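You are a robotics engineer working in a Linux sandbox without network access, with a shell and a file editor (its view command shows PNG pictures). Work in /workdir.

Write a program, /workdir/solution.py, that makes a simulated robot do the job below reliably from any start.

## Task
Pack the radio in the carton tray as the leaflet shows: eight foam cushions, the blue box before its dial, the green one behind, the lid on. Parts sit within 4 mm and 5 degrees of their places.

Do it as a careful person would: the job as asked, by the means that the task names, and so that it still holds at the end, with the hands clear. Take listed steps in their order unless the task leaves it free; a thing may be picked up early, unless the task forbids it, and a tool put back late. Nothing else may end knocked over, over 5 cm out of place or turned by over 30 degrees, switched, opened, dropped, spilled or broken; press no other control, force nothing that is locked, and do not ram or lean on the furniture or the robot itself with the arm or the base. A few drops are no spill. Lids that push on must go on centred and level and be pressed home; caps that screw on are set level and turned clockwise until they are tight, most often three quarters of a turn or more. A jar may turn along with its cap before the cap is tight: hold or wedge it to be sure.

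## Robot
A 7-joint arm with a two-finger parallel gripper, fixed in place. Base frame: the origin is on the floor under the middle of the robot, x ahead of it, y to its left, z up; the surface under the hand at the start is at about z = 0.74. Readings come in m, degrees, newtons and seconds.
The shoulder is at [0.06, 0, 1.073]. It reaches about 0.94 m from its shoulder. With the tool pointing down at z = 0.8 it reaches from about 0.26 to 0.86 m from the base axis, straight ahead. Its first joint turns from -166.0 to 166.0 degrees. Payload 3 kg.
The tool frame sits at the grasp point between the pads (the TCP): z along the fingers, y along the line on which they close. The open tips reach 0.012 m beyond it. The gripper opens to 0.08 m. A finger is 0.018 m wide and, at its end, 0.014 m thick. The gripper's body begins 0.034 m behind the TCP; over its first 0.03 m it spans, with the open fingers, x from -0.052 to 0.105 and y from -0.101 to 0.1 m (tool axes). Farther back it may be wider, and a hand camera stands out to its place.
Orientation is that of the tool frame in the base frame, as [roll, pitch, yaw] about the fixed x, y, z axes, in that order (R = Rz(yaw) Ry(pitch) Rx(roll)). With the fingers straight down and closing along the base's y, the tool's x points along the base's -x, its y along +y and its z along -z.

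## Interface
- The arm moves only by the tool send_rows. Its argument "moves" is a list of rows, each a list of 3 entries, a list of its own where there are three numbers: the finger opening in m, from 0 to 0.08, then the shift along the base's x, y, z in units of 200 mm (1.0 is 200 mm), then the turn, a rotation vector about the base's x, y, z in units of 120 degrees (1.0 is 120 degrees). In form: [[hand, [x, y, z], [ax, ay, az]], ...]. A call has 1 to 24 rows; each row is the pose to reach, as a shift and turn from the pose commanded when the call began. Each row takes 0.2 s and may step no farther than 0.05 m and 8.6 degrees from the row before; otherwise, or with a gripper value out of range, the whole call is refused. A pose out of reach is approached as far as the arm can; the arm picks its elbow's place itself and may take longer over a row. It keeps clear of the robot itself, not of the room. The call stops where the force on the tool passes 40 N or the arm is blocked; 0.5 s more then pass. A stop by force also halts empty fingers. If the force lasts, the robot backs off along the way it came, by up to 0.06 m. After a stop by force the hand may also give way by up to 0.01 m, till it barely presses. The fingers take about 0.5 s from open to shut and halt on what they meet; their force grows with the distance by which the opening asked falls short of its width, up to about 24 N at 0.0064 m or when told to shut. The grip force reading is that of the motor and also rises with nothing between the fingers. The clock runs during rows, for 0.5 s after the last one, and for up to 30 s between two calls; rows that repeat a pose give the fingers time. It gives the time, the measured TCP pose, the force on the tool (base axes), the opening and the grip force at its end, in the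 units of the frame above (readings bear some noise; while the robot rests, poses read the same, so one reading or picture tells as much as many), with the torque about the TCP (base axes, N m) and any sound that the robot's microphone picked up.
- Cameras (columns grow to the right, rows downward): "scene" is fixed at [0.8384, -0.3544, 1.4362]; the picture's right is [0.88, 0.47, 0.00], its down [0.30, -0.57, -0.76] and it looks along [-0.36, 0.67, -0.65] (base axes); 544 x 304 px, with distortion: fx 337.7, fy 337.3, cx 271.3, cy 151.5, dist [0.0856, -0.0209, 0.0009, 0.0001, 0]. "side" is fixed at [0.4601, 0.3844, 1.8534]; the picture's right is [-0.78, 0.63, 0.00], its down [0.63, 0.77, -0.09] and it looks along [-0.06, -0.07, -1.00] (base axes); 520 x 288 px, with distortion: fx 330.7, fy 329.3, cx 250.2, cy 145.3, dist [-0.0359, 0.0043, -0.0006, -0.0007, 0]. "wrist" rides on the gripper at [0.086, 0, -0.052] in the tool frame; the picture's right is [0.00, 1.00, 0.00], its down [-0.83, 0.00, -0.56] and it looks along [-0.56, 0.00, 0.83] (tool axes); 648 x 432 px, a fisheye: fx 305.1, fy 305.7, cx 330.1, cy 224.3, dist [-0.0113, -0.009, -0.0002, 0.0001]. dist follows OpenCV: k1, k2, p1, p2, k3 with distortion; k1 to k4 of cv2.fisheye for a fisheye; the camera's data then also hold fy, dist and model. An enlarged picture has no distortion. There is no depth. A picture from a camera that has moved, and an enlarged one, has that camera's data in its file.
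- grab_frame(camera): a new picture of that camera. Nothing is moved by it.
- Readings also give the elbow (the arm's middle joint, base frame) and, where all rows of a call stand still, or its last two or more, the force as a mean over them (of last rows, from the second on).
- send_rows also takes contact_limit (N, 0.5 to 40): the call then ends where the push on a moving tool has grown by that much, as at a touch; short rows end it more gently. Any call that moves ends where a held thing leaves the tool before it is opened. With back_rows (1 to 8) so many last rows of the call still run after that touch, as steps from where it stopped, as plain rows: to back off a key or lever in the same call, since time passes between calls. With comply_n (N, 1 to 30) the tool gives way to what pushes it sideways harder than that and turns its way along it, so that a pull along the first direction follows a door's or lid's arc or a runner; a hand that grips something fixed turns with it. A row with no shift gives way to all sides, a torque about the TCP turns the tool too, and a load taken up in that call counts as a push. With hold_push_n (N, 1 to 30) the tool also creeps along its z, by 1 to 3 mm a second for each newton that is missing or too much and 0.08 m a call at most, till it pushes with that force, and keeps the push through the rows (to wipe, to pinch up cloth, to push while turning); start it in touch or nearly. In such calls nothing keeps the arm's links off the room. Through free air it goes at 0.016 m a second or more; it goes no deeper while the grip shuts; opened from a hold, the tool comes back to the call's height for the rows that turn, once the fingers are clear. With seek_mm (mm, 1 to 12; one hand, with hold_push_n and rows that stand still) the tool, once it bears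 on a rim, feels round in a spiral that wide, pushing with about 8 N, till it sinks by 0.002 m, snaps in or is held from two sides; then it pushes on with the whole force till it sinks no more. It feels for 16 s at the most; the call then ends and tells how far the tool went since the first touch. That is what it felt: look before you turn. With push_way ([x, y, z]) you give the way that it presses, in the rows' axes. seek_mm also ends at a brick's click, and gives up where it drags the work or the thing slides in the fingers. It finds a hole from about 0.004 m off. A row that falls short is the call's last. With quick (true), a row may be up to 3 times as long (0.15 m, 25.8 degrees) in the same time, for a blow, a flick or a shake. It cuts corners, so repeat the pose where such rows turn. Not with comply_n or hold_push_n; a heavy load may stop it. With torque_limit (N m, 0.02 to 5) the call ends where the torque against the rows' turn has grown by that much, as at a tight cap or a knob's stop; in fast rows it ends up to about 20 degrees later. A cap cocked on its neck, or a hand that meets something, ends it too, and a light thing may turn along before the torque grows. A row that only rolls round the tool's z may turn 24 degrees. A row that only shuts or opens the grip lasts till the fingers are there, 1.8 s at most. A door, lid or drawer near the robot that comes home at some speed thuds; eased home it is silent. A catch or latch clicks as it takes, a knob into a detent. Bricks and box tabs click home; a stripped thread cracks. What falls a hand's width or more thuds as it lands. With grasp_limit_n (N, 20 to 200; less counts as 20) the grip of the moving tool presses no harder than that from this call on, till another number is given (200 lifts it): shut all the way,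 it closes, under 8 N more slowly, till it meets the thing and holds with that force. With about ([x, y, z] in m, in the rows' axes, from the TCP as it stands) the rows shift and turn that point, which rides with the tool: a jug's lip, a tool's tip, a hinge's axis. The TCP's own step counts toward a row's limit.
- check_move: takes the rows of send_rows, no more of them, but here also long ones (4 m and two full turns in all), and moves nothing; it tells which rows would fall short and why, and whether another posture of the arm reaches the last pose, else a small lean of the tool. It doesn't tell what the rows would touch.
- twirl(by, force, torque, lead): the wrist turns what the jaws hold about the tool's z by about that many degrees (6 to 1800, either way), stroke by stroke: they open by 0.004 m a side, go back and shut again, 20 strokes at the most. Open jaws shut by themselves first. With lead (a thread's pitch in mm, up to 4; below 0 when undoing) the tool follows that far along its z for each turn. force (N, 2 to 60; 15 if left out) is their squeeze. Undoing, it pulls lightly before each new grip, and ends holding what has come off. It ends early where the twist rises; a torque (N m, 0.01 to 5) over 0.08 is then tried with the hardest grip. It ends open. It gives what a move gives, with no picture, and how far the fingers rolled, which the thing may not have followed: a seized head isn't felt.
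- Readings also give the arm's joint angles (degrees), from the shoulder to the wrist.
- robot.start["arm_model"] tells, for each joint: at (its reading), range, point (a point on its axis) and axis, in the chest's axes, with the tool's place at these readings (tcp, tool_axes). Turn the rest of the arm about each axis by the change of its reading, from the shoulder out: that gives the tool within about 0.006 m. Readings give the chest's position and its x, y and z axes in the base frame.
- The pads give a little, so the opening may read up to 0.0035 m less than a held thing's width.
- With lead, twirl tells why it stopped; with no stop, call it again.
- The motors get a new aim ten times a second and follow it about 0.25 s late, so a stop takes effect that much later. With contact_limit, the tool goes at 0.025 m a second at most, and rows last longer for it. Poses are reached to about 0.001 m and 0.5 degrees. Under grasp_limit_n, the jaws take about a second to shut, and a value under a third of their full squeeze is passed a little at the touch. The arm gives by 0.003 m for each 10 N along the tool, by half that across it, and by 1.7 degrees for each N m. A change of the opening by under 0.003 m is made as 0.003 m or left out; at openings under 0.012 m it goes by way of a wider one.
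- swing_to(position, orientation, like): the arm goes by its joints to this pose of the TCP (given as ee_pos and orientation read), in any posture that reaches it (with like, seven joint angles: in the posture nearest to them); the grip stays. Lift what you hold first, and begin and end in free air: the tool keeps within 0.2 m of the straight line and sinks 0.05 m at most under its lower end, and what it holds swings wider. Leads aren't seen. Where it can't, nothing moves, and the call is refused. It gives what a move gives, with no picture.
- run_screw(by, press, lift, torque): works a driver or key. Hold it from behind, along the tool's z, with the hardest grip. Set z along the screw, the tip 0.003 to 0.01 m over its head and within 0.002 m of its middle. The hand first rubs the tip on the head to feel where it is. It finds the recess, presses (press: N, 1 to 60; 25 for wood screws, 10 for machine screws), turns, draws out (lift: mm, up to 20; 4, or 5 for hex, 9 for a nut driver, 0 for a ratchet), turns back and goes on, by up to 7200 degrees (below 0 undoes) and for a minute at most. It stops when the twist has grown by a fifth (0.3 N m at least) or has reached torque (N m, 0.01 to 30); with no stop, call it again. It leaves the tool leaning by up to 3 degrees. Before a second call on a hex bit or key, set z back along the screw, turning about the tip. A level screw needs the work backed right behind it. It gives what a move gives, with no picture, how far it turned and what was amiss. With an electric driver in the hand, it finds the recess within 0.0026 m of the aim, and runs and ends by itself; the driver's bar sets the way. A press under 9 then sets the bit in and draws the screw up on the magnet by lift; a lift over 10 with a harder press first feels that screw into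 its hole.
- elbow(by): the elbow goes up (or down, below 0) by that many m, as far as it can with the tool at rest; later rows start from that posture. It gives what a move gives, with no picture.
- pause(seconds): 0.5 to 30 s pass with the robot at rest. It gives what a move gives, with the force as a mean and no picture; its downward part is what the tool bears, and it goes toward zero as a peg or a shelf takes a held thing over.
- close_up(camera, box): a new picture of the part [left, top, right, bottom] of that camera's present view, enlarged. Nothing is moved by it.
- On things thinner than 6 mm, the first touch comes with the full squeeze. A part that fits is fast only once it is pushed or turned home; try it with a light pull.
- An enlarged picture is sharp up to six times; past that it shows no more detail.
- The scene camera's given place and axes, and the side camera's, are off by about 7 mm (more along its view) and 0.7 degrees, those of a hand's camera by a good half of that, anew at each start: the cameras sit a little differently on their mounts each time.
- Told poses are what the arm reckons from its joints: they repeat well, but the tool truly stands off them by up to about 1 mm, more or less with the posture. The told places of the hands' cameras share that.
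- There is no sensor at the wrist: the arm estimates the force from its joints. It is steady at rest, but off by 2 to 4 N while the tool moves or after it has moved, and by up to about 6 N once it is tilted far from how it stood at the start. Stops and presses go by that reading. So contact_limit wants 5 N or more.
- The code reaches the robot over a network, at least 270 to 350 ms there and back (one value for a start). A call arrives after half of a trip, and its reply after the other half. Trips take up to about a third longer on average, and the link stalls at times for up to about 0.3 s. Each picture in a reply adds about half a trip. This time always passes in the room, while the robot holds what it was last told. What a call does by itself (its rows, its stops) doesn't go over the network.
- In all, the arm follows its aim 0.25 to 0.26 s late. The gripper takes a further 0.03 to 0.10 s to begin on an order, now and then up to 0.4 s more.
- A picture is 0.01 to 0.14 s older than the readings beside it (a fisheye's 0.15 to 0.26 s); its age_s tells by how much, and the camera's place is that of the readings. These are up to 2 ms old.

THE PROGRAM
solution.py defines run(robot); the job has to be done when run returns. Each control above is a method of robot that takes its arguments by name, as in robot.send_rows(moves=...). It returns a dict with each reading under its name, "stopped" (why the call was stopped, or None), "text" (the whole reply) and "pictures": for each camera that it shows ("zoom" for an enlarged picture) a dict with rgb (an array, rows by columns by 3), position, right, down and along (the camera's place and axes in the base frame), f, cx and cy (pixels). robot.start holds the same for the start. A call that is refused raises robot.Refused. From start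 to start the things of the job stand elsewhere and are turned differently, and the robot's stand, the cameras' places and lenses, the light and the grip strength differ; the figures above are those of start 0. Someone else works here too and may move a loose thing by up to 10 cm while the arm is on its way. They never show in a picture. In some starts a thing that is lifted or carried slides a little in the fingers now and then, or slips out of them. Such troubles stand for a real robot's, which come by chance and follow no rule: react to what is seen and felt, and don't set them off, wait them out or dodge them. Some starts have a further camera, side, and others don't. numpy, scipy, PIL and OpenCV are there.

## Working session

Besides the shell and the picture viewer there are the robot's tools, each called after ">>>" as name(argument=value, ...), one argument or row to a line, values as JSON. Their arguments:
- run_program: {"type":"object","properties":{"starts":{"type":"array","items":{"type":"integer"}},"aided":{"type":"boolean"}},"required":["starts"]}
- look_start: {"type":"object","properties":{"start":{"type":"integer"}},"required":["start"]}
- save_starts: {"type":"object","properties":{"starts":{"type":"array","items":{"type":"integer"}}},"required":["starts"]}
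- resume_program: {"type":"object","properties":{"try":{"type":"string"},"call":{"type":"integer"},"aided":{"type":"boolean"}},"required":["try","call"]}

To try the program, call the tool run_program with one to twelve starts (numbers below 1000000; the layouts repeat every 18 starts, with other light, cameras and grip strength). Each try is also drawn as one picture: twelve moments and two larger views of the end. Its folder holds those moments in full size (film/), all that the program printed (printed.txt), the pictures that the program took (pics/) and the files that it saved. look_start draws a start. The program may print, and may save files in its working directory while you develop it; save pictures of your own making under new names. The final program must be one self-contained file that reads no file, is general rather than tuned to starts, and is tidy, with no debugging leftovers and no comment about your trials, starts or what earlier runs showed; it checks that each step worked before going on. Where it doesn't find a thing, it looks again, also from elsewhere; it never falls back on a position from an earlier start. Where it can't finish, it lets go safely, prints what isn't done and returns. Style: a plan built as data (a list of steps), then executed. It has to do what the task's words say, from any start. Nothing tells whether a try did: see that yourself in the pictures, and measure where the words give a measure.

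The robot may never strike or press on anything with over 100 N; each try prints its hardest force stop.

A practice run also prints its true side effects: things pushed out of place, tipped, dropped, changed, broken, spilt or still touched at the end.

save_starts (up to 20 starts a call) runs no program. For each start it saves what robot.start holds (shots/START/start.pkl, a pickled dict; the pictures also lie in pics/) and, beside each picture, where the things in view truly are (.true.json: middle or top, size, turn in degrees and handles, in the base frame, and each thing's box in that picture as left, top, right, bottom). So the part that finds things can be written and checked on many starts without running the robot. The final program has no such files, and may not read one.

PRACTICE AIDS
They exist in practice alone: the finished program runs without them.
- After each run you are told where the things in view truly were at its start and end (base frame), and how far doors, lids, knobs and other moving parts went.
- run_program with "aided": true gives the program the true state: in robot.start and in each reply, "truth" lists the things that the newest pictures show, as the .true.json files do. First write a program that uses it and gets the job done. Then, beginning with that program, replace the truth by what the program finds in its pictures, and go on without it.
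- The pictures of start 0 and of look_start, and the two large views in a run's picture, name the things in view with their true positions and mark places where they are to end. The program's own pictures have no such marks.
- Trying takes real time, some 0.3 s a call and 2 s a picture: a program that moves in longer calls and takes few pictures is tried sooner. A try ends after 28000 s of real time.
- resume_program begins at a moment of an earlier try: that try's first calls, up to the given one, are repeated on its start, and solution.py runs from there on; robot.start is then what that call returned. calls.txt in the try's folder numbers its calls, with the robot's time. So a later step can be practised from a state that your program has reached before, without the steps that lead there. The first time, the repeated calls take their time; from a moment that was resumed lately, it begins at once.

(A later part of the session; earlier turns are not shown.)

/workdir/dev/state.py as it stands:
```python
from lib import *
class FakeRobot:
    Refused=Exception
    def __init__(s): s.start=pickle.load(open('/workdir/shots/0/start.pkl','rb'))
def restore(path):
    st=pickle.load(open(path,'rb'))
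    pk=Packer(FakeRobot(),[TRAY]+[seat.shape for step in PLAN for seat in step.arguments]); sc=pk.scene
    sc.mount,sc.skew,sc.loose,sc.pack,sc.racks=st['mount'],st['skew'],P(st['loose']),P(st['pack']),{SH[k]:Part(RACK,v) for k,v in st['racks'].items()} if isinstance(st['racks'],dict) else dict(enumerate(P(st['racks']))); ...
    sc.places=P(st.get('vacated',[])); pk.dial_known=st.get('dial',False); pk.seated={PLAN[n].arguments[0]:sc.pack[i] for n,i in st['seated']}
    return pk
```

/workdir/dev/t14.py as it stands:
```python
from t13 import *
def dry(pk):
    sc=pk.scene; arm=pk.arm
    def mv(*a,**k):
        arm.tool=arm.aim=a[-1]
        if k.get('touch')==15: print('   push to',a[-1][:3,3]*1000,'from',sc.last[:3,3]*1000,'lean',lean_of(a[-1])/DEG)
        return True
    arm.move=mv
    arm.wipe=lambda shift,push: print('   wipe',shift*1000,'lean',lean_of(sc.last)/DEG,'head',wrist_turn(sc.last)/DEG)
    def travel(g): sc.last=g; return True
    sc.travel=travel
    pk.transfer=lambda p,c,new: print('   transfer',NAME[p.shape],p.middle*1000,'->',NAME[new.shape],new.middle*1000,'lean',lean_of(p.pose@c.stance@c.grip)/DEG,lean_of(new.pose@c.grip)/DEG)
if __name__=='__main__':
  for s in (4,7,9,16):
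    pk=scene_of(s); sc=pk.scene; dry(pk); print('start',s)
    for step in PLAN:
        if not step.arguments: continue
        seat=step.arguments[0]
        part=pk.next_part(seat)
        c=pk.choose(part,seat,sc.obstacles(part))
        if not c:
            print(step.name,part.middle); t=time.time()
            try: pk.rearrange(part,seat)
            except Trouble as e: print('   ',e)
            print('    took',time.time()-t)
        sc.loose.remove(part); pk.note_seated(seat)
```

```bash
cd /workdir; cat src/60_steps.py
```

```text
# ---------------------------------------------------------------- picking and placing

# In millimetres and degrees in the part's frame: where the fingertips go and their heading, the width that they
# meet and their opening beside it, and the offset from the seat to which the part is lowered. A cushion goes down
# aside of its seat and is then slid home. A box that is held deep slides the last bit between the fingers.
Hold = namedtuple("Hold", "tips heading width opening offset", defaults=[None])
HOLDS = {
    LOW_CAP: [Hold((10, -19, 38), 0, 18, 32, (3.5, 0, -1.5)), Hold((-19, 10, 38), 90, 18, 32, (0, 3.5, -1.5))],
    HIGH_CAP: [Hold((2, 0, 41), 0, 56, 68, (-3.5, -8.5, 1.5)), Hold((0, 2, 41), 90, 56, 68, (-8.5, -3.5, 1.5))],
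    RADIO: [Hold((0, 0, 93), 0, 16, 34, (0, 0, -1.5))],
    LID: [Hold((0, 0, 30), 0, 16.5, 36, (0, 0, -3))],
    **dict.fromkeys(BOXES, [Hold((0, 0, 97), 0, 15, 27, (0, 0, 13)), Hold((0, 0, 111), 0, 15, 27, (0, 0, -1))]),
    **dict.fromkeys(LYING[::2], [Hold((0, 0, 1.5), 90, 76, 80)]),
    **dict.fromkeys(LYING[1::2], [Hold((0, 0, 52), 90, 15, 36)]),
}
# Holds on an edge, by which a part that has fallen over is stood up again.
EDGE_HOLDS = {
    LOW_CAP: [Hold((-19, 0, 32), 0, 56, 68), Hold((0, -19, 32), 90, 56, 68)],
    HIGH_CAP: [Hold((19, 0, 32), 0, 56, 68), Hold((0, 19, 32), 90, 56, 68), Hold((-19, 0, 32), 0, 56, 68)],
    **dict.fromkeys(BOXES, [Hold((0, 9, 85), 90, 76, 80), Hold((26, 0, 92), 0, 15, 36)]),
}
PITCHES = np.arange(-35, 36, 5) * DEG
EDGE_PITCHES = np.arange(-65, 66, 5) * DEG
LIGHT_GRIP, FULL_GRIP = 20, 200
PUSH_GAP = 8 * MM

# A seat's place is x, y, z and yaw on its base part; on the way down, the robot looks at each of the heights.
Seat = namedtuple("Seat", "shape base place heights")
# A way to take a part as that shape: the shape's pose in the part's frame, and the tool's pose in the shape's.
Choice = namedtuple("Choice", "shape stance hold grip")


def grip_pose(hold, flip, pitch):
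    """The tool's pose in the part's frame, with the fingertips' lowest edge where the hold has it."""
    rise = 12 * MM * np.cos(pitch) + 9 * MM * abs(np.sin(pitch))
    return tool_at(np.multiply(hold.tips, MM) + (0, 0, rise), hold.heading * DEG + flip, pitch)


def backed_off(tool, distance):
    """The pose from which the tool comes down as steeply as it can without its pads sweeping sideways."""
    return pose(distance * unit(np.array([0, 0, 1]) - tool[2, 1] * tool[:3, 1])) @ tool


def awkwardness(tools):
    """In degrees of lean; a wrist turned far and an arm that is nearly straight count as well."""
    return sum((lean_of(tool) + abs(wrist_turn(tool) + 30 * DEG) / 20) / DEG
               + max(norm(wrist_of(tool)[0] - SHOULDER) - 0.68, 0) / MM for tool in tools)


def has_room(tool, hold, obstacles):
    """Whether the hand can come down there; it doesn't lean far out beyond the parts, where other things stand."""
    overhang = -tool[:2, 2] @ unit(tool[:2, 3] - SHOULDER[:2])
    return (overhang < 0.6 and all(reachable(raised(tool, height)) for height in (0, 0.14))
            and is_clear([tool], hold.opening * MM, obstacles, 1.5 * MM, 0.5 * MM))


def ways_to_take(part, shape, others, holds=HOLDS, pitches=PITCHES):
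    """The ways in which the hand can take the part where it is, counting it as that shape."""
    options = itertools.product(stances(part, shape), holds.get(shape, []), (0, np.pi), pitches)
    for stance, hold, flip, pitch in options:
        grip = grip_pose(hold, flip, pitch)
        if has_room(stance @ grip, hold, [part, *others]):
            yield Choice(shape, inv(part.pose) @ stance, hold, grip)


def ways_to_lift(part, shape, others):
    """The usual ways to take the part as that shape or, if there are none, those by an edge."""
    return list(ways_to_take(part, shape, others)) or list(ways_to_take(part, shape, others, EDGE_HOLDS, EDGE_PITCHES))


def ways_to_press(part, others):
    """Poses of the tool with its shut fingers on top of the part, towards the corner that is nearest to the robot."""
    corner = min(apply(part.pose, corners_of(part.shape.body)), key=lambda corner: norm(corner - SHOULDER))
    point = corner + 0.3 * (apply(part.pose, (0, 0, part.shape.size[2])) - corner)
    for turn, pitch in itertools.product(range(0, 360, 15), range(-45, 46, 15)):
        tool = grip_pose(Hold(point / MM, 0, 0, 0), turn * DEG, pitch * DEG)
        if (reachable(tool) and is_clear([raised(tool, -4 * MM)], 0, others, 3 * MM, 0)
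                and is_clear([raised(tool, 4 * MM)], 0, [part], 0, 0)):
            yield tool


def ways_to_push(part, way, depth, obstacles, turns=(0, 180)):
    """Poses of the tool with its shut fingers a gap behind the part, their tips at most that deep under its top."""
    height = max(part.top - depth, part.outline[:, 2].min() + 4 * MM) + 12 * MM
    for lean, turn in itertools.product((0, 10 * DEG, 20 * DEG, 30 * DEG), turns):
        tool = tool_at((*part.middle[:2], height), np.arctan2(way[1], way[0]) + turn * DEG)
        tool[:3, :3] = pose(turn=lean * towards(bearing(part.middle) - 90 * DEG))[:3, :3] @ tool[:3, :3]
        fingers = apply(tool, finger_points(0))
        outline = part.outline[part.outline[:, 2] > fingers[:, 2].min() - 4 * MM]
        overlap = np.max(fingers[fingers[:, 2] < part.top] @ way) - np.min(outline @ way)
        tool = pose(-(overlap + PUSH_GAP) * way) @ tool
        if reachable(raised(tool, HOVER)) and reachable(tool) and is_clear([tool], 0, obstacles, 2 * MM, 2 * MM):
            yield tool


def way_to(part, places, others):
    """The least awkward way to take the part and one of the places, the earlier the better, to set it down at."""
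    choices = ways_to_lift(part, places[0].shape, others) if places else []
    costs = [awkwardness([part.pose @ choice.stance @ choice.grip]) for choice in choices]
    options = [(cost + lean_of(choice.grip) / DEG + rank / 4, choice, new)
               for cost, choice in zip(costs, choices) for rank, new in enumerate(places)]
    options.sort(key=lambda option: option[0])
    return next(((choice, new) for _, choice, new in options if has_room(new.pose @ choice.grip, choice.hold, others)),
                None)


class Packer:
    def __init__(self, robot, shapes):
        self.scene = Scene(robot, shapes)
        self.arm = self.scene.arm
        self.seated = {}
        self.tucks = Counter()
        self.dial_known = False
        self.set_aside = None

    def packed(self, shape):
        return next(part for part in self.scene.pack if part.shape is shape)

    def seat_pose(self, seat, offset=(0, 0, 0)):
        x, y, z, yaw = seat.place
        return self.packed(seat.base).pose @ upright(x * MM, y * MM, z * MM, yaw * DEG) @ pose(np.multiply(offset, MM))

    def is_in_the_way(self, part):
        """Whether the loose part lies on the pack, or is the lid and lies aslant on something."""
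        return self.scene.is_on_pack(part) or part.shape is LID and lean_of(part.pose) > 6 * DEG

    def choose(self, part, seat, others):
        """The deepest and most upright way to take the part with which the hand can also seat it, if any."""
        def ends(choice):
            return part.pose @ choice.stance @ choice.grip, self.seat_pose(seat, choice.hold.offset) @ choice.grip

        choices = sorted(ways_to_take(part, seat.shape, others),
                         key=lambda choice: (choice.hold.tips[2], awkwardness(ends(choice))))
        return next((choice for choice in choices if has_room(ends(choice)[1], choice.hold, others)), None)

    def free_places(self, shape, others):
        """Parts of that shape as they could stand where others have stood, far from the table's edge first."""
        places = [old for old in self.scene.places if old.shape in (RADIO, LID, *CAPS)]
        for old in sorted(places, key=lambda old: -self.scene.depth(old.middle)):
            for turn in np.arange(0, 360, 30) * DEG:
                new = Part(shape, old.pose @ upright(0, 0, 0, turn))
                if old.spans(new.outline, 12 * MM).all() and not touches(new.outline, others, 7 * MM, 0):
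                    yield new

    def transfer(self, part, choice, new):
        if self.pick(part, choice):
            self.set_down(new.pose)

    def rearrange(self, part, seat):
        """Brings a part that can't go to the seat from where it is, or as it lies, a step closer to that."""
        others = self.scene.obstacles(part)
        goals = [new for new in self.free_places(seat.shape, others) if self.choose(new, seat, others)]
        way = way_to(part, goals, others)
        if not way and ways_to_lift(part, part.shape, others):
            stopovers = (new for new in self.free_places(part.shape, others) if way_to(new, goals, others))
            way = way_to(part, list(itertools.islice(stopovers, 12)), others)
        if way:
            self.transfer(part, *way)
        elif not (self.drag if part.shape is LID else self.push)(part, others):
            raise Trouble(f"the {part.shape.name} can't be gripped where it is")

    def shoves(self, part, others):
        """Shifts over free table after which the hand could take the part: short ones, towards the robot first."""
        headings = bearing(part.middle) + np.pi + np.array(sorted(range(-180, 180, 15), key=abs)) * DEG
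        grips = (HOLDS, [0]), (HOLDS, PITCHES[1::3]), (EDGE_HOLDS, EDGE_PITCHES[1::3])
        for grip, distance, heading in itertools.product(grips, (0.04, 0.07, 0.1, 0.14), headings):
            shift = distance * towards(heading)
            new, = moved([part], pose(shift))
            if (self.scene.depth(new.middle) >= min(self.scene.depth(part.middle), 0)
                    and not any(touches(part.outline + share * shift, others, share * 8 * MM, 0) for share in (0.5, 1))
                    and any(ways_to_take(new, new.shape, others, *grip))):
                yield shift

    def drag(self, part, others):
        """Draws a part that is out of reach into the open with the fingertips on its top. Tells if there was a way."""
        tools = sorted(ways_to_press(part, others), key=lambda tool: awkwardness([tool]))
        for shift, tool in ((shift, tool) for shift in self.shoves(part, others) for tool in tools):
            end = raised(pose(shift) @ tool, -4 * MM)
            if reachable(end) and is_clear([end], 0, others, 3 * MM, 0):
                self.arm.opening = 0
                if self.scene.travel(raised(tool, 0.025)):
                    self.arm.move(raised(tool, -10 * MM), touch=6)
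                    self.arm.wipe(shift, push=7)
                    part.pose = pose(shift) @ part.pose
                self.arm.move(raised(self.arm.aim, HOVER))
                return True
        return False

    def push(self, part, others):
        """Pushes a part into the open from behind. Tells if there was a way."""
        for shift in self.shoves(part, others):
            tools = ways_to_push(part, unit(shift), 0.036, [part, *others], range(0, 360, 45))
            for tool in sorted(tools, key=lambda tool: awkwardness([tool])):
                end = pose(shift + PUSH_GAP * unit(shift)) @ tool
                if reachable(end) and is_clear(waypoints(tool, end, 0.02), 0, others, 3 * MM, 2 * MM):
                    self.arm.opening = 0
                    if self.scene.travel(raised(tool, HOVER)) and self.arm.move(tool, touch=6):
                        self.arm.move(end, touch=15)
                        part.pose = pose(self.arm.tool[:3, 3] - tool[:3, 3] - PUSH_GAP * unit(shift)) @ part.pose
                    self.arm.move(raised(pose(-PUSH_GAP / 2 * unit(shift)) @ self.arm.aim, HOVER), step=0.02)
                    return True
        return False

    def pick(self, part, choice):
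        """Takes a last look from just over the part, grips and lifts it. Tells whether it is held."""
        scene, arm, hold = self.scene, self.arm, choice.hold
        arm.opening = hold.opening * MM
        if not scene.travel(backed_off(part.pose @ choice.stance @ choice.grip, HOVER)):
            return False
        found = fit(scene.look(), [part], scene.standing(part), CLOSELY)
        if found.score < GOOD_SCORE:
            return False
        part.pose = found.parts[0].pose
        taken = Part(choice.shape, part.pose @ choice.stance)
        grasp = taken.pose @ choice.grip
        if arm.move(backed_off(grasp, HOVER - 5 * MM)) and arm.move(grasp, touch=8):
            arm.set_fingers(0, grasp_limit_n=LIGHT_GRIP if part.shape in BOXES + LYING else FULL_GRIP)
            if 0.35 < arm.width / MM / hold.width < 1.2:
                scene.take(part, taken, hold.width * MM)
                arm.move(raised(arm.aim, 0.035), step=0.012)
                return True
        arm.set_fingers(hold.opening * MM)
        arm.move(backed_off(arm.aim, HOVER))
        return False

    def lower(self, seat, hold):
        """Takes the held part down to its seat, looking at it and at the pack on the way. Tells if it got there."""
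        scene, arm = self.scene, self.arm
        *aside, bottom = hold.offset

        def tool_for(height):
            return self.seat_pose(seat, (*aside, height)) @ scene.grip

        scene.travel(tool_for(seat.heights[0]))
        for height, next_height in zip(seat.heights, (*seat.heights[1:], bottom)):
            views = scene.look()
            if not (scene.see_held(views)
                    and (seat.shape is LID or scene.see_group(views, scene.pack, (UNMOVED, LEVEL)))):
                break
            if not (arm.move(tool_for(height)) and arm.move(tool_for(next_height), touch=6)):
                break
        if arm.tool[2, 3] < tool_for(bottom + 7)[2, 3]:
            return True
        arm.move(raised(arm.aim, tool_for(seat.heights[0])[2, 3] - arm.aim[2, 3]), step=0.02)
        return False

    def settle(self, seat, hold):
        """Brings the lowered part home and eases the grip."""
        scene, arm = self.scene, self.arm

        def tool_for(along, across):
            tool = self.seat_pose(seat, (across, along, 0) if hold.heading else (along, across, 0)) @ scene.grip
            return raised(tool, arm.aim[2, 3] - tool[2, 3])

        arm.loaded = False
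        if seat.shape is LOW_CAP:
            arm.move(tool_for(-2, -2), step=0.002)
        elif seat.shape is HIGH_CAP:
            # The wall's inner face, 10 mm from the middle, is kept at the radio while the foam swells.
            widths = np.linspace(arm.width / MM, 48, 7)
            tools = [tool_for(-0.5, -10 * (1 - width / hold.width)) for width in widths]
            arm.move(tools[0], step=0.001)
            arm.send(np.repeat(tools[1:], 4, axis=0), np.repeat(widths[1:] * MM, 4))
            arm.move(tool_for(2.5, -1.4), step=0.001)
            arm.send([arm.aim] * 12, np.repeat([52, 56, 62], 4) * MM)
            arm.move(tool_for(2.5, 3.8), tool_for(2.5, 0), step=0.001)
        elif seat.shape in BOXES:
            arm.send([arm.aim] * 5, [(hold.width + 2) * MM] * 5)

    def set_down(self, place):
        scene, arm = self.scene, self.arm
        scene.travel(raised(place @ scene.grip, HOVER))
        scene.see_held(scene.look())
        arm.move(raised(place @ scene.grip, HOVER / 2))
        arm.move(raised(place @ scene.grip, TABLE_Z - BOARD_Z - 2 * MM), touch=6)
        self.set_aside = scene.let_go()
        scene.loose.append(self.set_aside)

    def put_back(self, hold):
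        """Sets the held part down on the nearest free place that the hand can take it to."""
        scene, others = self.scene, self.scene.obstacles()
        places = [new.pose for new in self.free_places(scene.held.shape, others)
                  if has_room(new.pose @ scene.grip, hold, others)]
        if not places:
            raise Trouble(f"there is no place to put the {scene.held.shape.name}")
        self.set_down(min(places, key=lambda place: norm(place @ scene.grip - self.arm.aim)))

    def seat_error(self, part, seat):
        """How far the part is off the seat, as a share of what is allowed."""
        errors = [inv(self.seat_pose(seat)) @ stance for stance in stances(part, seat.shape)]
        return min([max(norm(error[:3, 3]) / (3 * MM), norm(turn_of(error)) / (3.5 * DEG)) for error in errors])

    def is_seated(self, seat, views):
        """Whether the part is seen on its seat, or is hidden. A cushion seen very near its seat counts as on it."""
        part = self.seated[seat]
        others = self.scene.standing(part)
        if judge(views, [part], others).count < 60:
            return True
        found = fit_warily(views, [part], others, (CLOSELY, LEVEL), part.pose)
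        if found.score < 0.45 or self.seat_error(found.parts[0], seat) > 1:
            return False
        part.pose = levelled(found.parts[0].pose, part.pose[2, 3])
        if part.shape in CAPS and self.seat_error(part, seat) < 0.3:
            part.pose = self.seat_pose(seat)
        return True

    def review(self):
        """Looks over the pack. A part that isn't on its seat counts as loose again, as does one that covers it."""
        scene = self.scene
        self.arm.opening = WIDE_OPEN
        views = scene.see_pack(pitch=-30 if scene.pack[-1].shape is LID else -10)
        if self.dial_known:
            scene.see_group(views, [part for part in scene.pack if part.shape in (RADIO, HIGH_CAP)], (CLOSELY, LEVEL))
        seats = [seat for seat in self.seated if seat.base is (RADIO if self.dial_known else TRAY)]
        lost = [seat for seat in seats if not self.is_seated(seat, views) and not self.is_seated(
            seat, scene.look_round(self.seated[seat].middle, 0.22, yaw_of(self.seated[seat].pose), (-30, -15, 0)))]
        for seat in seats:
            if seat in lost or lost and seat.shape in (RADIO, LID):
                scene.pack.remove(self.seated[seat])
                scene.loose.append(self.seated.pop(seat))

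    def take_off(self, part):
        """Takes a loose part that lies on the pack away to a free place."""
        part = self.scene.inspect(part)
        if part:
            others = self.scene.obstacles(part)
            way = way_to(part, list(self.free_places(part.shape, others)), others)
            if not way:
                raise Trouble(f"the {part.shape.name} can't be taken off the pack")
            self.transfer(part, *way)

    def next_part(self, seat):
        """The part for the seat, best of all one on the pack, the right way up, just set aside, free and near."""
        def order(part):
            free = any(ways_to_take(part, part.shape, self.scene.obstacles(part)))
            merits = self.is_in_the_way(part), part.shape is seat.shape, part is self.set_aside, free
            return [not merit for merit in merits] + [norm(part.middle - self.seat_pose(seat)[:3, 3])]

        return self.scene.locate(seat.shape.name, order)

    def note_seated(self, seat):
        self.seated[seat] = Part(seat.shape, self.seat_pose(seat))
        self.scene.pack.append(self.seated[seat])

    def fill(self, seat):
        part = self.next_part(seat)
        if not part:
            return
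        if self.seat_error(part, seat) < 0.8:
            self.scene.loose.remove(part)
            self.note_seated(seat)
        elif not (choice := self.choose(part, seat, self.scene.obstacles(part))):
            self.rearrange(part, seat)
        elif self.pick(part, choice):
            if any(self.lower(seat, choice.hold) for _ in range(1 if seat.shape is LID else 2)):
                self.settle(seat, choice.hold)
                self.scene.let_go()
                self.note_seated(seat)
            else:
                self.put_back(choice.hold)

    def pack(self, seat):
        """One try at filling the seat, or at clearing the way to it, and a look at what came of it."""
        scene = self.scene
        strays = [part for part in scene.loose if self.is_in_the_way(part) and part.shape.name != seat.shape.name]
        try:
            if strays:
                self.take_off(max(strays, key=lambda part: part.middle[2]))
            else:
                self.fill(seat)
        except Dropped:
            scene.search_round(scene.let_go().middle, [Part(seat.shape, self.seat_pose(seat))])
        self.review()

    def proud_sides(self):
        """The high cushions' sides on which the lid would catch, each with its seat."""
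        sides = [(seat, self.seat_pose(seat) @ upright(0, 0, 0, turn * DEG)) for seat in self.seated
                 for turn in (0, 90) if seat.shape is HIGH_CAP and self.tucks[seat] < 3]
        return [(seat, side) for seat, side in sides
                if apply(inv(side), self.seated[seat].outline)[:, 0].min() < -29.5 * MM]

    def tuck(self):
        """Pushes a high cushion up to the radio with the side of the shut fingers."""
        scene, arm = self.scene, self.arm
        seat, side = self.proud_sides()[0]
        self.tucks[seat] += 1
        tools = list(ways_to_push(Part(HIGH_CAP, self.seat_pose(seat)), side[:3, 0], 0.02, scene.obstacles()))
        if not tools:
            return
        outside = min(tools, key=lambda tool: awkwardness([tool]))
        arm.opening = 0
        if scene.travel(raised(outside, 0.035)):
            if arm.move(outside, touch=6):
                arm.move(pose((PUSH_GAP + 1.2 * MM) * side[:3, 0]) @ outside, step=0.001)
                self.seated[seat].pose = self.seat_pose(seat)
            arm.move(outside, raised(outside, HOVER), step=0.01)
        self.review()

    def find_tray(self):
        self.scene.begin()

    def find_dial(self):
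        """Turns the radio's frame so that its dial, the long side that isn't red, faces along -y."""
        scene, radio = self.scene, self.packed(RADIO)
        panel = np.mgrid[-65:65:27j, -55.5:-55.5:1j, 45:80:8j].reshape(3, -1).T * MM
        sides = sorted((radio.pose @ upright(0, 0, 0, turn) for turn in (0, np.pi)),
                       key=lambda side: norm(apply(side, panel.mean(axis=0)) - SHOULDER))
        for distance, side in itertools.product((0.27, 0.22, 0.33), sides):
            points = apply(side, panel)
            headings = yaw_of(side) + np.array([90, 70, 110, 50, 130]) * DEG
            for view in scene.look_at(points.mean(axis=0), distance, headings, (-10, 0)):
                red_share = np.mean(hue_of(sample(view.rgb, view.project(points)))[:, 0] > 0.22)
                if fit([view], scene.pack, scene.loose, CLOSELY).score > GOOD_SCORE and not 0.08 < red_share < 0.3:
                    radio.pose = side @ upright(0, 0, 0, np.pi * (red_share > 0.08))
                    self.dial_known = True
                    return
        self.review()

    def has_tray(self):
        return bool(self.scene.pack)

    def knows_dial(self):
        return self.dial_known

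    def is_tight(self):
        return any(seat.shape is LID for seat in self.seated) or not self.proud_sides()

    def is_filled(self, seat):
        return seat in self.seated

    def withdraw(self):
        """Sets down what is still held, right where the hand is, and lifts the hand clear."""
        if self.scene.held:
            self.arm.loaded = False
            self.arm.move(raised(self.arm.aim, BOARD_Z + 10 * MM - self.arm.aim[2, 3]), touch=6)
            self.scene.let_go()
        self.arm.move(raised(self.arm.aim, max(1.0 - self.arm.aim[2, 3], 0)))


# ---------------------------------------------------------------- the plan

Step = namedtuple("Step", "name action check arguments", defaults=[()])
CORNERS = [(-1, -1, 0), (1, -1, 90), (1, 1, 180), (-1, 1, 270)]
MOST_TRIES = 10


def packing(name, *seat):
    return Step(name, Packer.pack, Packer.is_filled, (Seat(*seat),))


PLAN = [
    Step("find the tray", Packer.find_tray, Packer.has_tray),
    *[packing(f"low cushion {number}", LOW_CAP, TRAY, (71 * x, 46 * y, 3.7, yaw), (37,))
      for number, (x, y, yaw) in enumerate(CORNERS, 1)],
    packing("radio", RADIO, TRAY, (0, 0, 21.7, 0), (46,)),
    Step("find the dial", Packer.find_dial, Packer.knows_dial),
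    packing("blue box", BLUE_BOX, RADIO, (0, -64.5, -18, 0), (116, 38)),
    packing("green box", GREEN_BOX, RADIO, (0, 64.5, -18, 180), (116, 38)),
    *[packing(f"high cushion {number}", HIGH_CAP, RADIO, (70.1 * x, 45.1 * y, 52, yaw), (46,))
      for number, (x, y, yaw) in enumerate(CORNERS, 1)],
    Step("tuck in the cushions", Packer.tuck, Packer.is_tight),
    packing("lid", LID, RADIO, (0, 0, 85.5, 0), (42,)),
]


def run(robot):
    """Works at the first step that isn't done, again if its check fails or a later one undoes it."""
    packer = Packer(robot, [TRAY] + [seat.shape for step in PLAN for seat in step.arguments])
    tries = Counter()
    try:
        while left := [step for step in PLAN if not step.check(packer, *step.arguments)]:
            step = left[0]
            tries[step] += 1
            if tries[step] > MOST_TRIES:
                raise Trouble(f"the step '{step.name}' keeps failing")
            step.action(packer, *step.arguments)
    except (Trouble, robot.Refused) as trouble:
        print(f"Stopped because {trouble}. Not done:", ", ".join(step.name for step in left))
    packer.withdraw()
```

```bash
cd /workdir; cat dev/hook.py; cat dev/t15.py; cat /tmp/edit.py; ls runs | tail -20; nproc
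```

```text
# ======== development hooks
import time as _time, pickle as _pickle, traceback as _tb, sys as _sys
np.set_printoptions(precision=1, suppress=True, linewidth=200)
_LOG = open('log.txt', 'w'); _S = {'n': 0, 'truth': [], 'calls': 0, 't': 0, 'views': [], 'k': 0}
def _log(*a):
    print(f"[{_S['calls']} {_S['t']:.0f}s]", *a, file=_LOG, flush=True)
_KIND = {'shallow carton tray': 'tray', 'red table radio': 'radio', 'blue lead box': 'blue box', 'green aerial box': 'green box', 'carton lid with a handle': 'lid', 'foam cushion cap': 'cushion'}
_ALL = SHAPES + [RACK]
_NAMES = dict(zip(_ALL, 'tray radio lid low high blue green blueflat blueedge greenflat greenedge rack'.split())); _SH = {v: k for k, v in _NAMES.items()}
_short = _NAMES.get
def _pk(P): return [(_NAMES[p.shape], p.pose.copy()) for p in P]
def _up(L): return [Part(_SH[n], p) for n, p in L]
def _d(a, b):
    e = inv(b) @ a
    return f"{e[:3, 3] / MM}{turn_of(e) / DEG}"
def _vs(part, views):
    L = [x for v in views for x in v.rec['truth'] if _KIND.get(x['name']) == part.shape.name]
    if not L or abs(np.linalg.det(part.pose) - 1) > 1e-3: return ''
    c = apply(part.pose, (0, 0, part.shape.blocks[:, 1, 2].max() / 2))
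    x = min(L, key=lambda x: norm(c - x['centre']))
    return f"vs {(c - x['centre']) / MM} yaw {wrap(yaw_of(part.pose) - x['yaw'] * DEG, np.pi / 2) / DEG:.1f} tilt {lean_of(part.pose) / DEG:.1f}/{x['tilt']}"
class _Robot:
    def __init__(self, robot):
        self._r = robot; self.start = robot.start; self.Refused = robot.Refused
    def __getattr__(self, name):
        def call(**k):
            row = name == 'send_rows' and _S.get('meddle') and _S['meddle'](k)
            if row:
                w = min(_S['packer'].scene.grip_width + 0.012, 0.08); rows = [list(x) for x in k['moves'][:row + 1]]
                for x in rows[-2:]: x[0] = w
                self._r.send_rows(moves=rows); _S['calls'] += 1; k = dict(moves=[[w, [0, 0, 0], [0, 0, 0]]] * 2)
            r = getattr(self._r, name)(**k); _S['calls'] += 1
            if row: r['stopped'] = 'MEDDLE the held thing left the tool'
            pass; _S['t'] = r.get('t', _S['t'])
            if name == 'send_rows' and _S.get('film') and _S['film']():
                f = self._r.grab_frame(camera='wrist'); _S['calls'] += 1; _S.setdefault('frames', []).append((f"{_S['calls']} w{r['gripper_width'] * 1000:.1f} F{np.array(r['contact_force'])}", cv2.imencode('.png', f['pictures']['wrist']['rgb'])[1]))
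            if name == 'elbow' or (name == 'send_rows' and abs(r['joint angles'][2]) > 70): _log(name, 'JOINTS', r['joint angles'], r['elbow'])
            if 'out of reach' in r['text'] and name == 'send_rows': _log('SHORT', r['ee_pos'], [l for l in r['text'].split('\n') if 'out of reach' in l])
            if name == 'grab_frame': _S['truth'] = r.get('truth') or []
            elif r.get('stopped') or 'heard' in r['text'] or 'ound' in r['text']:
                _log('STOP', (r.get('stopped') or '').split(';')[0].replace('the force on the tool changed by as much as was asked','touch').replace('stopped in ',''), np.array(r['ee_pos']) * 1000, 'F', r['contact_force'], 'w', r['gripper_width'], *[l for l in r['text'].split('\n') if 'ound' in l or 'heard' in l])
            return r
        return call
_view_init = View.__init__
def _vi(self, picture, opening, mount, skew):
    _view_init(self, picture, opening, mount, skew); _S['n'] += 1; self.n = _S['n']; sc = _S.get('scene')
    self.rec = dict(n=self.n, call=_S['calls'], pic={k: v for k, v in picture.items() if k != 'rgb'}, png=cv2.imencode('.png', picture['rgb'])[1], opening=opening, mount=mount, skew=skew, truth=_S['truth'], fits=[], standing=_pk(sc.standing()) if sc else [], who=_sys._getframe(3).f_code.co_name)
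    _S['views'].append(self.rec)
View.__init__ = _vi
def _noting(name, skip):
    old = globals()[name]
    def new(views, parts, others, spread, *frame):
        f = old(views, parts, others, spread, *frame); fr = _sys._getframe(1)
        while fr.f_code.co_name.startswith('<'): fr = fr.f_back
        who = fr.f_code.co_name
        if who not in skip and views:
            parts = parts if isinstance(parts, list) else [parts]
            for v in views: v.rec['fits'].append(dict(who=who, parts=_pk(parts), others=_pk(others), spread=spread, frame=frame, found=_pk(f.parts), score=f.score, views=[v.n for v in views]))
            _log(f"  v{'+'.join(str(v.n) for v in views)} {who} {_short(f.parts[0].shape)}x{len(parts)} {f.score:.2f}/{f.count} moved", _d(f.parts[0].pose, parts[0].pose) if not frame else f"{f.change[:3] / MM}{f.change[3:6] / DEG}", _vs(f.parts[0], views))
        return f
    globals()[name] = new
_noting('fit', ('recognise', 'calibrate', 'fit_warily', 'find_pack')); _noting('recognise', ('discover', 'find_fallen')); _noting('fit_warily', ())
def _wrapm(cls, name, after, before=None):
    if not hasattr(cls, name): return
    old = getattr(cls, name)
    def new(self, *a, **k):
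        if before: before(self, *a)
        r = old(self, *a, **k)
        if after: after(self, r, *a)
        return r
    setattr(cls, name, new)
_wrapm(Scene, 'discover', lambda s, r, *a: _log('discover', len(s.loose), [(_short(p.shape), (p.middle * 1000).round().astype(int).tolist(), round(lean_of(p.pose) / DEG)) for p in s.loose[-2:]], 'missing', dict(s.missing())))
_wrapm(Scene, 'begin', lambda s, r: _log('skew', s.skew[:3, 3] / MM, turn_of(s.skew) / DEG))
_wrapm(Arm, 'set_fingers', lambda s, r, o: o or _log(f'fingers {o * 1000:.0f} -> {s.width * 1000:.1f} F {s.force}'))
_wrapm(Packer, 'choose', lambda s, r, part, seat, o: part in s.scene.loose and _log('CHOOSE', _short(part.shape), seat.place, r and (r.hold.tips, f"head {wrist_turn(part.pose @ r.stance @ r.grip) / DEG:.0f} pitch {np.arcsin(r.grip[2, 0]) / DEG:.0f}")))
_wrapm(Packer, 'is_seated', lambda s, r, seat, views: r or _log('SEATED False', _short(seat.shape), seat.place))
_wrapm(Packer, 'lower', lambda s, r, seat, hold: _log('lower', r, _d(s.arm.tool @ inv(s.scene.grip), s.seat_pose(seat, hold.offset)), s.arm.force))
for _m in ('drag', 'push'): _wrapm(Packer, _m, lambda s, r, p, o: _log('DRAGGED to', r, p.middle * 1000, f'lean {lean_of(s.arm.aim) / DEG:.0f}'), lambda s, p, o: _log('DRAGGED from', _short(p.shape), p.middle * 1000, f'tilt {lean_of(p.pose) / DEG:.0f}'))
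_wrapm(Packer, 'transfer', None, lambda s, p, c, new: _log('TRANSFER', _short(p.shape), (p.middle * 1000).round(), '->', _short(new.shape), f"lean {lean_of(p.pose @ c.stance @ c.grip) / DEG:.0f} head {wrist_turn(p.pose @ c.stance @ c.grip) / DEG:.0f}"))
_wrapm(Packer, 'set_down', None, lambda s, place: _log('SETDOWN', place[:3, 3] * 1000, f"lean {lean_of(place @ s.scene.grip) / DEG:.0f} head {wrist_turn(place @ s.scene.grip) / DEG:.0f}"))
_wrapm(Scene, 'find_pack', lambda s, r, v: _log('FINDPACK', s.pack[0].middle * 1000))
def _err(s, r, *a):
    if _sys._getframe(2).f_code.co_name == 'lower': _log('  err', (s.tool[:3, 3] - a[-1][:3, 3]) / MM, turn_of(s.tool @ inv(a[-1])) / DEG)
_wrapm(Arm, 'move', _err)
def _near(s, r, place, *g):
    _log('NEAR', (place * 1000).round(), [(x['name'][:6], (np.array(x['centre']) * 1000).round().astype(int).tolist(), x['tilt']) for x in _S['truth'] if norm(np.array(x['centre'][:2]) - place[:2]) < 0.13 and 'board' not in x['name']])
_wrapm(Scene, 'search_round', _near)
_wrapm(Scene, 'look', lambda s, r: _S.update(scene=s))
_SEATS = {st.arguments[0]: n for n, st in enumerate(PLAN) if st.arguments}
def _save(packer, name):
    sc = packer.scene; _S['k'] += 1
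    _pickle.dump(dict(call=_S['calls'], mount=sc.mount, skew=sc.skew, loose=_pk(sc.loose), pack=_pk(sc.pack), racks={_NAMES[k]: v.pose for k, v in sc.racks.items()}, vacated=_pk(sc.places), dial=packer.dial_known, arm={k: v for k, v in vars(sc.arm).items() if k != 'robot'}, seated=[(_SEATS[s], sc.pack.index(p)) for s, p in packer.seated.items()]), open(f"state{_S['k']}.pkl", 'wb'))
    _log('STEP', _S['k'], name)
def _restore(packer, st):
    sc = packer.scene
    sc.mount, sc.skew, sc.loose, sc.pack, sc.racks, sc.places, packer.dial_known = st['mount'], st['skew'], _up(st['loose']), _up(st['pack']), {_SH[k]: Part(RACK, v) for k, v in st['racks'].items()}, _up(st['vacated']), st['dial']
    vars(sc.arm).update(st['arm']); sc.places = sc.places + [Part(p.shape, levelled(p.pose, BOARD_Z)) for p in sc.loose if len(sc.places) < 12]; packer.seated = {PLAN[n].arguments[0]: sc.pack[i] for n, i in st['seated']}
_wrapm(Packer, '__init__', lambda s, r, *a: (_S.update(packer=s), _S.get('resume') and (_restore(s, _S['resume']), _S.get('review') and s.review())))
def _wrap_step(step):
    def action(packer, *a):
        _save(packer, step.name)
        if 'tuck' in step.name: _log('TUCK', [(seat.place[3], round(apply(inv(side), packer.seated[seat].outline)[:, 0].min() / MM + 28, 1)) for seat, side in packer.proud_sides()])
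        if step.name == _S.get('until'): raise Trouble('dev stop')
        _S['step'] = step.name
        return _S.get('override', {}).get(step.name, step.action)(packer, *a)
    return step._replace(action=action)
PLAN = [_wrap_step(step) for step in PLAN]
def _score(robot):
    T = {}
    for cam in ('scene', 'wrist'):
        for x in robot.grab_frame(camera=cam).get('truth') or []: T[x['name'], tuple(np.round(x['centre'], 3))] = x
    T = list(T.values()); tray = [x for x in T if 'tray' in x['name']]
    if not tray: return
    tray = tray[0]; F = inv(upright(*tray['centre'][:2], 0, tray['yaw'] * DEG)); out = {}
    for x in T:
        n = _KIND.get(x['name']); c = apply(F, x['centre']) / MM
        if n in (None, 'tray'): continue
        if n == 'cushion': n = 'low' if c[2] < 800 else 'high'
        g = {'low': (71, 46, 771.7), 'high': (71, 46, 842), 'radio': (0, 0, 815), 'blue box': (0, 65, 803.7), 'green box': (0, 65, 803.7), 'lid': (0, 0, 872)}[n]
        out.setdefault(n[:5], []).append(f"{norm(abs(c) - g):.1f}" + ('' if n == 'high' else f"/{abs(wrap(x['yaw'] - tray['yaw'], 90)):.0f}") + (f"T{x['tilt']}" if abs(wrap(x['tilt'], 90)) > 1 else ''))
    _log('SCORE', *[k + ' ' + ','.join(v) for k, v in out.items()])
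def _dropper(chance, seed=0):
    st = dict(held=None, steps=set())
    def meddle(k):
        sc = _S['packer'].scene
        if 'rng' not in st: st['rng'] = np.random.default_rng(int(abs(sc.arm.tool[:3, 3]).sum() * 1e5) + seed)
        if sc.held is None or not sc.arm.loaded: return 0
        if sc.held is not st['held']:
            st.update(held=sc.held, n=0, go=_S['step'] not in st['steps'] and st['rng'].random() < chance.get(_S['step'].split()[0], 0), when=st['rng'].choice([2, 2, 2, 2, 3])); st['steps'].add(_S['step'])
        st['n'] += 1
        if st['go'] and st['n'] == st['when']: return int(st['rng'].integers(1, max(len(k['moves']), 2)))
    return meddle
_run = run
def print(*a, file=None, **k):
    import builtins
    builtins.print(*a, file=file, **k)
    if file is None: _log('PRINT', *a)
def run(robot):
    t = _time.time()
    try:
        r = _Robot(robot)
        if robot.start['t'] > 1:
            _S['resume'] = _pickle.load(open(RESUME, 'rb')); r.start = dict(robot.start, **r.grab_frame(camera='wrist'))
        _run(r)
    except Exception: _tb.print_exc(file=_LOG); print(_tb.format_exc()[-300:])
    try: _score(robot)
    except Exception: _tb.print_exc(file=_LOG)
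    _log('END real', round(_time.time() - t), 'cpu', round(_time.process_time()))
    _pickle.dump(_S.get('frames', []), open('frames.pkl', 'wb'))
    _pickle.dump(_S['views'], open('views.pkl', 'wb'))
from t14 import *
import re
def setup(arg):
    run,k,*extra=arg.split(':'); log=open(f'/workdir/runs/{run}/log.txt').read(); steps=dict(re.findall(r'STEP (\d+) (.*)',log)); k=k or list(steps)[-1]
    pk=restore(f'/workdir/runs/{run}/state{k}.pkl'); sc=pk.scene; dry(pk); sc.look=lambda:[1]
    if extra: sc.loose+=P(views(run)[int(extra[0])]['fits'][-1]['found'])
    sc.locate=lambda name,order: min([p for p in sc.loose if p.shape.name==name],key=order)
    seat=[s for s in PLAN if s.name==steps[k]][0].arguments[0]
    print(arg,steps[k],[(NAME[p.shape],(p.middle*1000).round().tolist(),round(lean_of(p.pose)/DEG)) for p in sc.loose],'tray',sc.pack[0].middle)
    return pk,seat
if __name__=='__main__':
  for arg in sys.argv[1:]:
    pk,seat=setup(arg); sc=pk.scene
    try: part=pk.next_part(seat)
    except ValueError: continue
    c=pk.choose(part,seat,sc.obstacles(part)); t=time.time()
    print('  part',NAME[part.shape],part.middle,apply(inv(sc.pack[0].pose),part.middle)*1000,c and c.hold)
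    if not c:
        try: pk.rearrange(part,seat)
        except Trouble as e: print('   ',e)
    print('    took',time.time()-t)
def sub(path, pairs):
    s=open(path).read()
    for a,b in pairs:
        assert s.count(a)==1,(path,s.count(a),a[:70])
        s=s.replace(a,b)
    open(path,'w').write(s)
def between(path, start, end, new):
    s=open(path).read(); assert s.count(start)==1,(start,s.count(start)); i=s.index(start); j=s.index(end,i+1)
    open(path,'w').write(s[:i]+new+s[j:])
032_start54
032_start55
032_start56
033_start58
034_start49
034_start50
034_start51
034_start52
034_start53
034_start54
035_start6
036_start6
037_start52
038_start53
039_start55
039_start56
039_start57
039_start59
039_start60
039_start61
2
```

```bash
cd /workdir; cat dev/t14.py dev/t13.py; ls dev; cat dev/odd.sh dev/part.sh dev/show.py; ls runs
```

```text
from t13 import *
def dry(pk):
    sc=pk.scene; arm=pk.arm
    def mv(*a,**k):
        arm.tool=arm.aim=a[-1]
        if k.get('touch')==15: print('   push to',a[-1][:3,3]*1000,'from',sc.last[:3,3]*1000,'lean',lean_of(a[-1])/DEG)
        return True
    arm.move=mv
    arm.wipe=lambda shift,push: print('   wipe',shift*1000,'lean',lean_of(sc.last)/DEG,'head',wrist_turn(sc.last)/DEG)
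    def travel(g): sc.last=g; return True
    sc.travel=travel
    pk.transfer=lambda p,c,new: print('   transfer',NAME[p.shape],p.middle*1000,'->',NAME[new.shape],new.middle*1000,'lean',lean_of(p.pose@c.stance@c.grip)/DEG,lean_of(new.pose@c.grip)/DEG)
if __name__=='__main__':
  for s in (4,7,9,16):
    pk=scene_of(s); sc=pk.scene; dry(pk); print('start',s)
    for step in PLAN:
        if not step.arguments: continue
        seat=step.arguments[0]
        part=pk.next_part(seat)
        c=pk.choose(part,seat,sc.obstacles(part))
        if not c:
            print(step.name,part.middle); t=time.time()
            try: pk.rearrange(part,seat)
            except Trouble as e: print('   ',e)
            print('    took',time.time()-t)
        sc.loose.remove(part); pk.note_seated(seat)
from state import *
def scene_of(s):
    pk=Packer(FakeRobot(),[TRAY]+[seat.shape for step in PLAN for seat in step.arguments]); sc=pk.scene
    parts=true_parts(truth(s)); sc.pack=[p for p in parts if p.shape is TRAY]; sc.loose=[p for p in parts if p.shape is not TRAY]
    sc.places=[Part(p.shape,levelled(p.pose,BOARD_Z)) for p in sc.loose]
    sc.travel=lambda g: True; sc.look=lambda: [1]
    sc.locate=lambda name,order: min([p for p in sc.loose if p.shape.name==name],key=order)
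    return pk
if __name__=='__main__':
  for s in range(18):
    pk=scene_of(s); sc=pk.scene; out=[f'{len(sc.loose)} tray r={norm(sc.pack[0].middle[:2]-SHOULDER[:2]):.2f}']
    tray=sc.pack[0]
    out.append('st%d'%len([v for turn,d,p in STATIONS for v in sc.look_at(tray.middle,d,[bearing(tray.middle)+turn*DEG],[p])]))
    for step in PLAN:
        if not step.arguments: continue
        seat=step.arguments[0]
        try: part=pk.next_part(seat)
        except ValueError: out.append('?'); continue
        nv=len(sc.look_round(part.middle,0.12+norm(part.shape.size),yaw_of(part.pose)+45*DEG))
        middle=np.mean([p.middle for p in sc.pack],axis=0)
        nv2=len(sc.look_round(middle,0.28,yaw_of(sc.pack[0].pose)+45*DEG,(-10,-20,0,-30)))
        c=pk.choose(part,seat,sc.obstacles(part))
        out.append(f"{step.name[:2]}{'' if nv==2 and nv2==2 else f'(v{nv}{nv2})'}{'X' if not c else round(lean_of(part.pose@c.stance@c.grip)/DEG)}")
        sc.loose.remove(part); pk.note_seated(seat)
    print(s,' '.join(out),flush=True)
cases.pkl
col.py
dial.py
ev.sh
frames.py
geo.py
held.py
held2.py
hook.py
hook_v1.py
leaf.py
lib.py
lid.py
m2.py
measure.py
mini.py
mkcases.py
mont.py
odd.sh
par.pkl
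par2.pkl
part.sh
rel.py
show.py
showset.py
skew0.pkl
skew15.pkl
skew19.pkl
skew2.pkl
skew22.pkl
skew7.pkl
slides.py
state.py
t1.py
t10.py
t11.py
t12.py
t13.py
t14.py
t15.py
t16.py
t17.py
t18.py
t19.py
t2.py
t20.py
t3.py
t4.py
t5.py
t6.py
t7.py
t8.py
t9.py
x1.py
x2.py
#!/bin/bash
# odd.sh RUN width nlines : unusual events
for d in runs/$1*; do echo "== $d $(grep -c STEP $d/log.txt) steps $(tail -1 $d/log.txt | cut -c1-60)"; grep -E "left the tool|NEAR|SEATED.*False|lower False|SHORT|Traceback|Error|DRAGGED|CHOOSE.*None|thud|TRANSFER|SETDOWN|FINDPACK|TUCK|PRINT|STOP.*(force|blocked)|MEDDLE|SCORE" $d/log.txt | cut -c1-${2:-200} | head -${3:-14}; done
#!/bin/bash
awk -v a=$2 -v b=$3 '{n=substr($1,2)+0} n>=a&&n<=b' /workdir/runs/$1/log.txt | grep -v "  err" | sed -E 's/^\[([0-9]+) [0-9]+s\] +/\1 /; s/ +/ /g' | cut -c1-${4:-170}
from lib import *
# show.py run [cols] n[:fitindex|:b (before)|:r raw] ...
R=views(sys.argv[1]); ims=[]; A=sys.argv[2:]
for a in A:
    n,_,m=a.partition(':'); r=R[int(n)]; v=mkview(r); parts=[]; oth=[]
    if m!='r':
        for f in r['fits']:
            ps=P(f['parts'] if m=='b' else f['found'])
            parts=[q for q in parts if all(norm(q.middle-p.middle)>0.012 or q.shape is not p.shape for p in ps)]+ps
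            oth=P(f['others'])
        oth=[q for q in oth if all(norm(q.middle-p.middle)>0.03 or q.shape is not p.shape for p in parts)]
    ims.append(draw(v,parts,1,parts+oth))
cv2.imwrite('v/a.png',mont(ims,min(3,len(ims)),648,A))
002_start0
003_start0
004_start0
005_start0
006_start0
008_start0
008_start15
008_start19
008_start2
008_start22
008_start7
009_start0
010_start0
011_start0
012_start0
013_start0
013_start7
014_start0
014_start7
015_start0
015_start7
016_start0
016_start7
017_start7
018_start0
018_start7
019_start0
020_start0
021_start1
021_start3
021_start4
021_start5
021_start6
021_start8
022_start10
022_start11
022_start12
022_start13
022_start14
022_start16
022_start17
022_start20
022_start21
022_start23
022_start24
022_start9
023_start24
024_start0
024_start12
024_start13
024_start16
024_start7
024_start9
025_start0
026_start0
027_start0
028_start1
028_start10
028_start2
028_start3
028_start4
028_start5
028_start6
028_start8
029_start22
029_start25
029_start27
029_start28
029_start29
029_start33
029_start34
029_start38
030_start34
031_start36
031_start37
031_start39
031_start40
031_start41
031_start42
031_start43
031_start44
031_start45
031_start46
031_start47
031_start48
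032_start49
032_start50
032_start51
032_start52
032_start53
032_start54
032_start55
032_start56
033_start58
034_start49
034_start50
034_start51
034_start52
034_start53
034_start54
035_start6
036_start6
037_start52
038_start53
039_start55
039_start56
039_start57
039_start59
039_start60
039_start61
```

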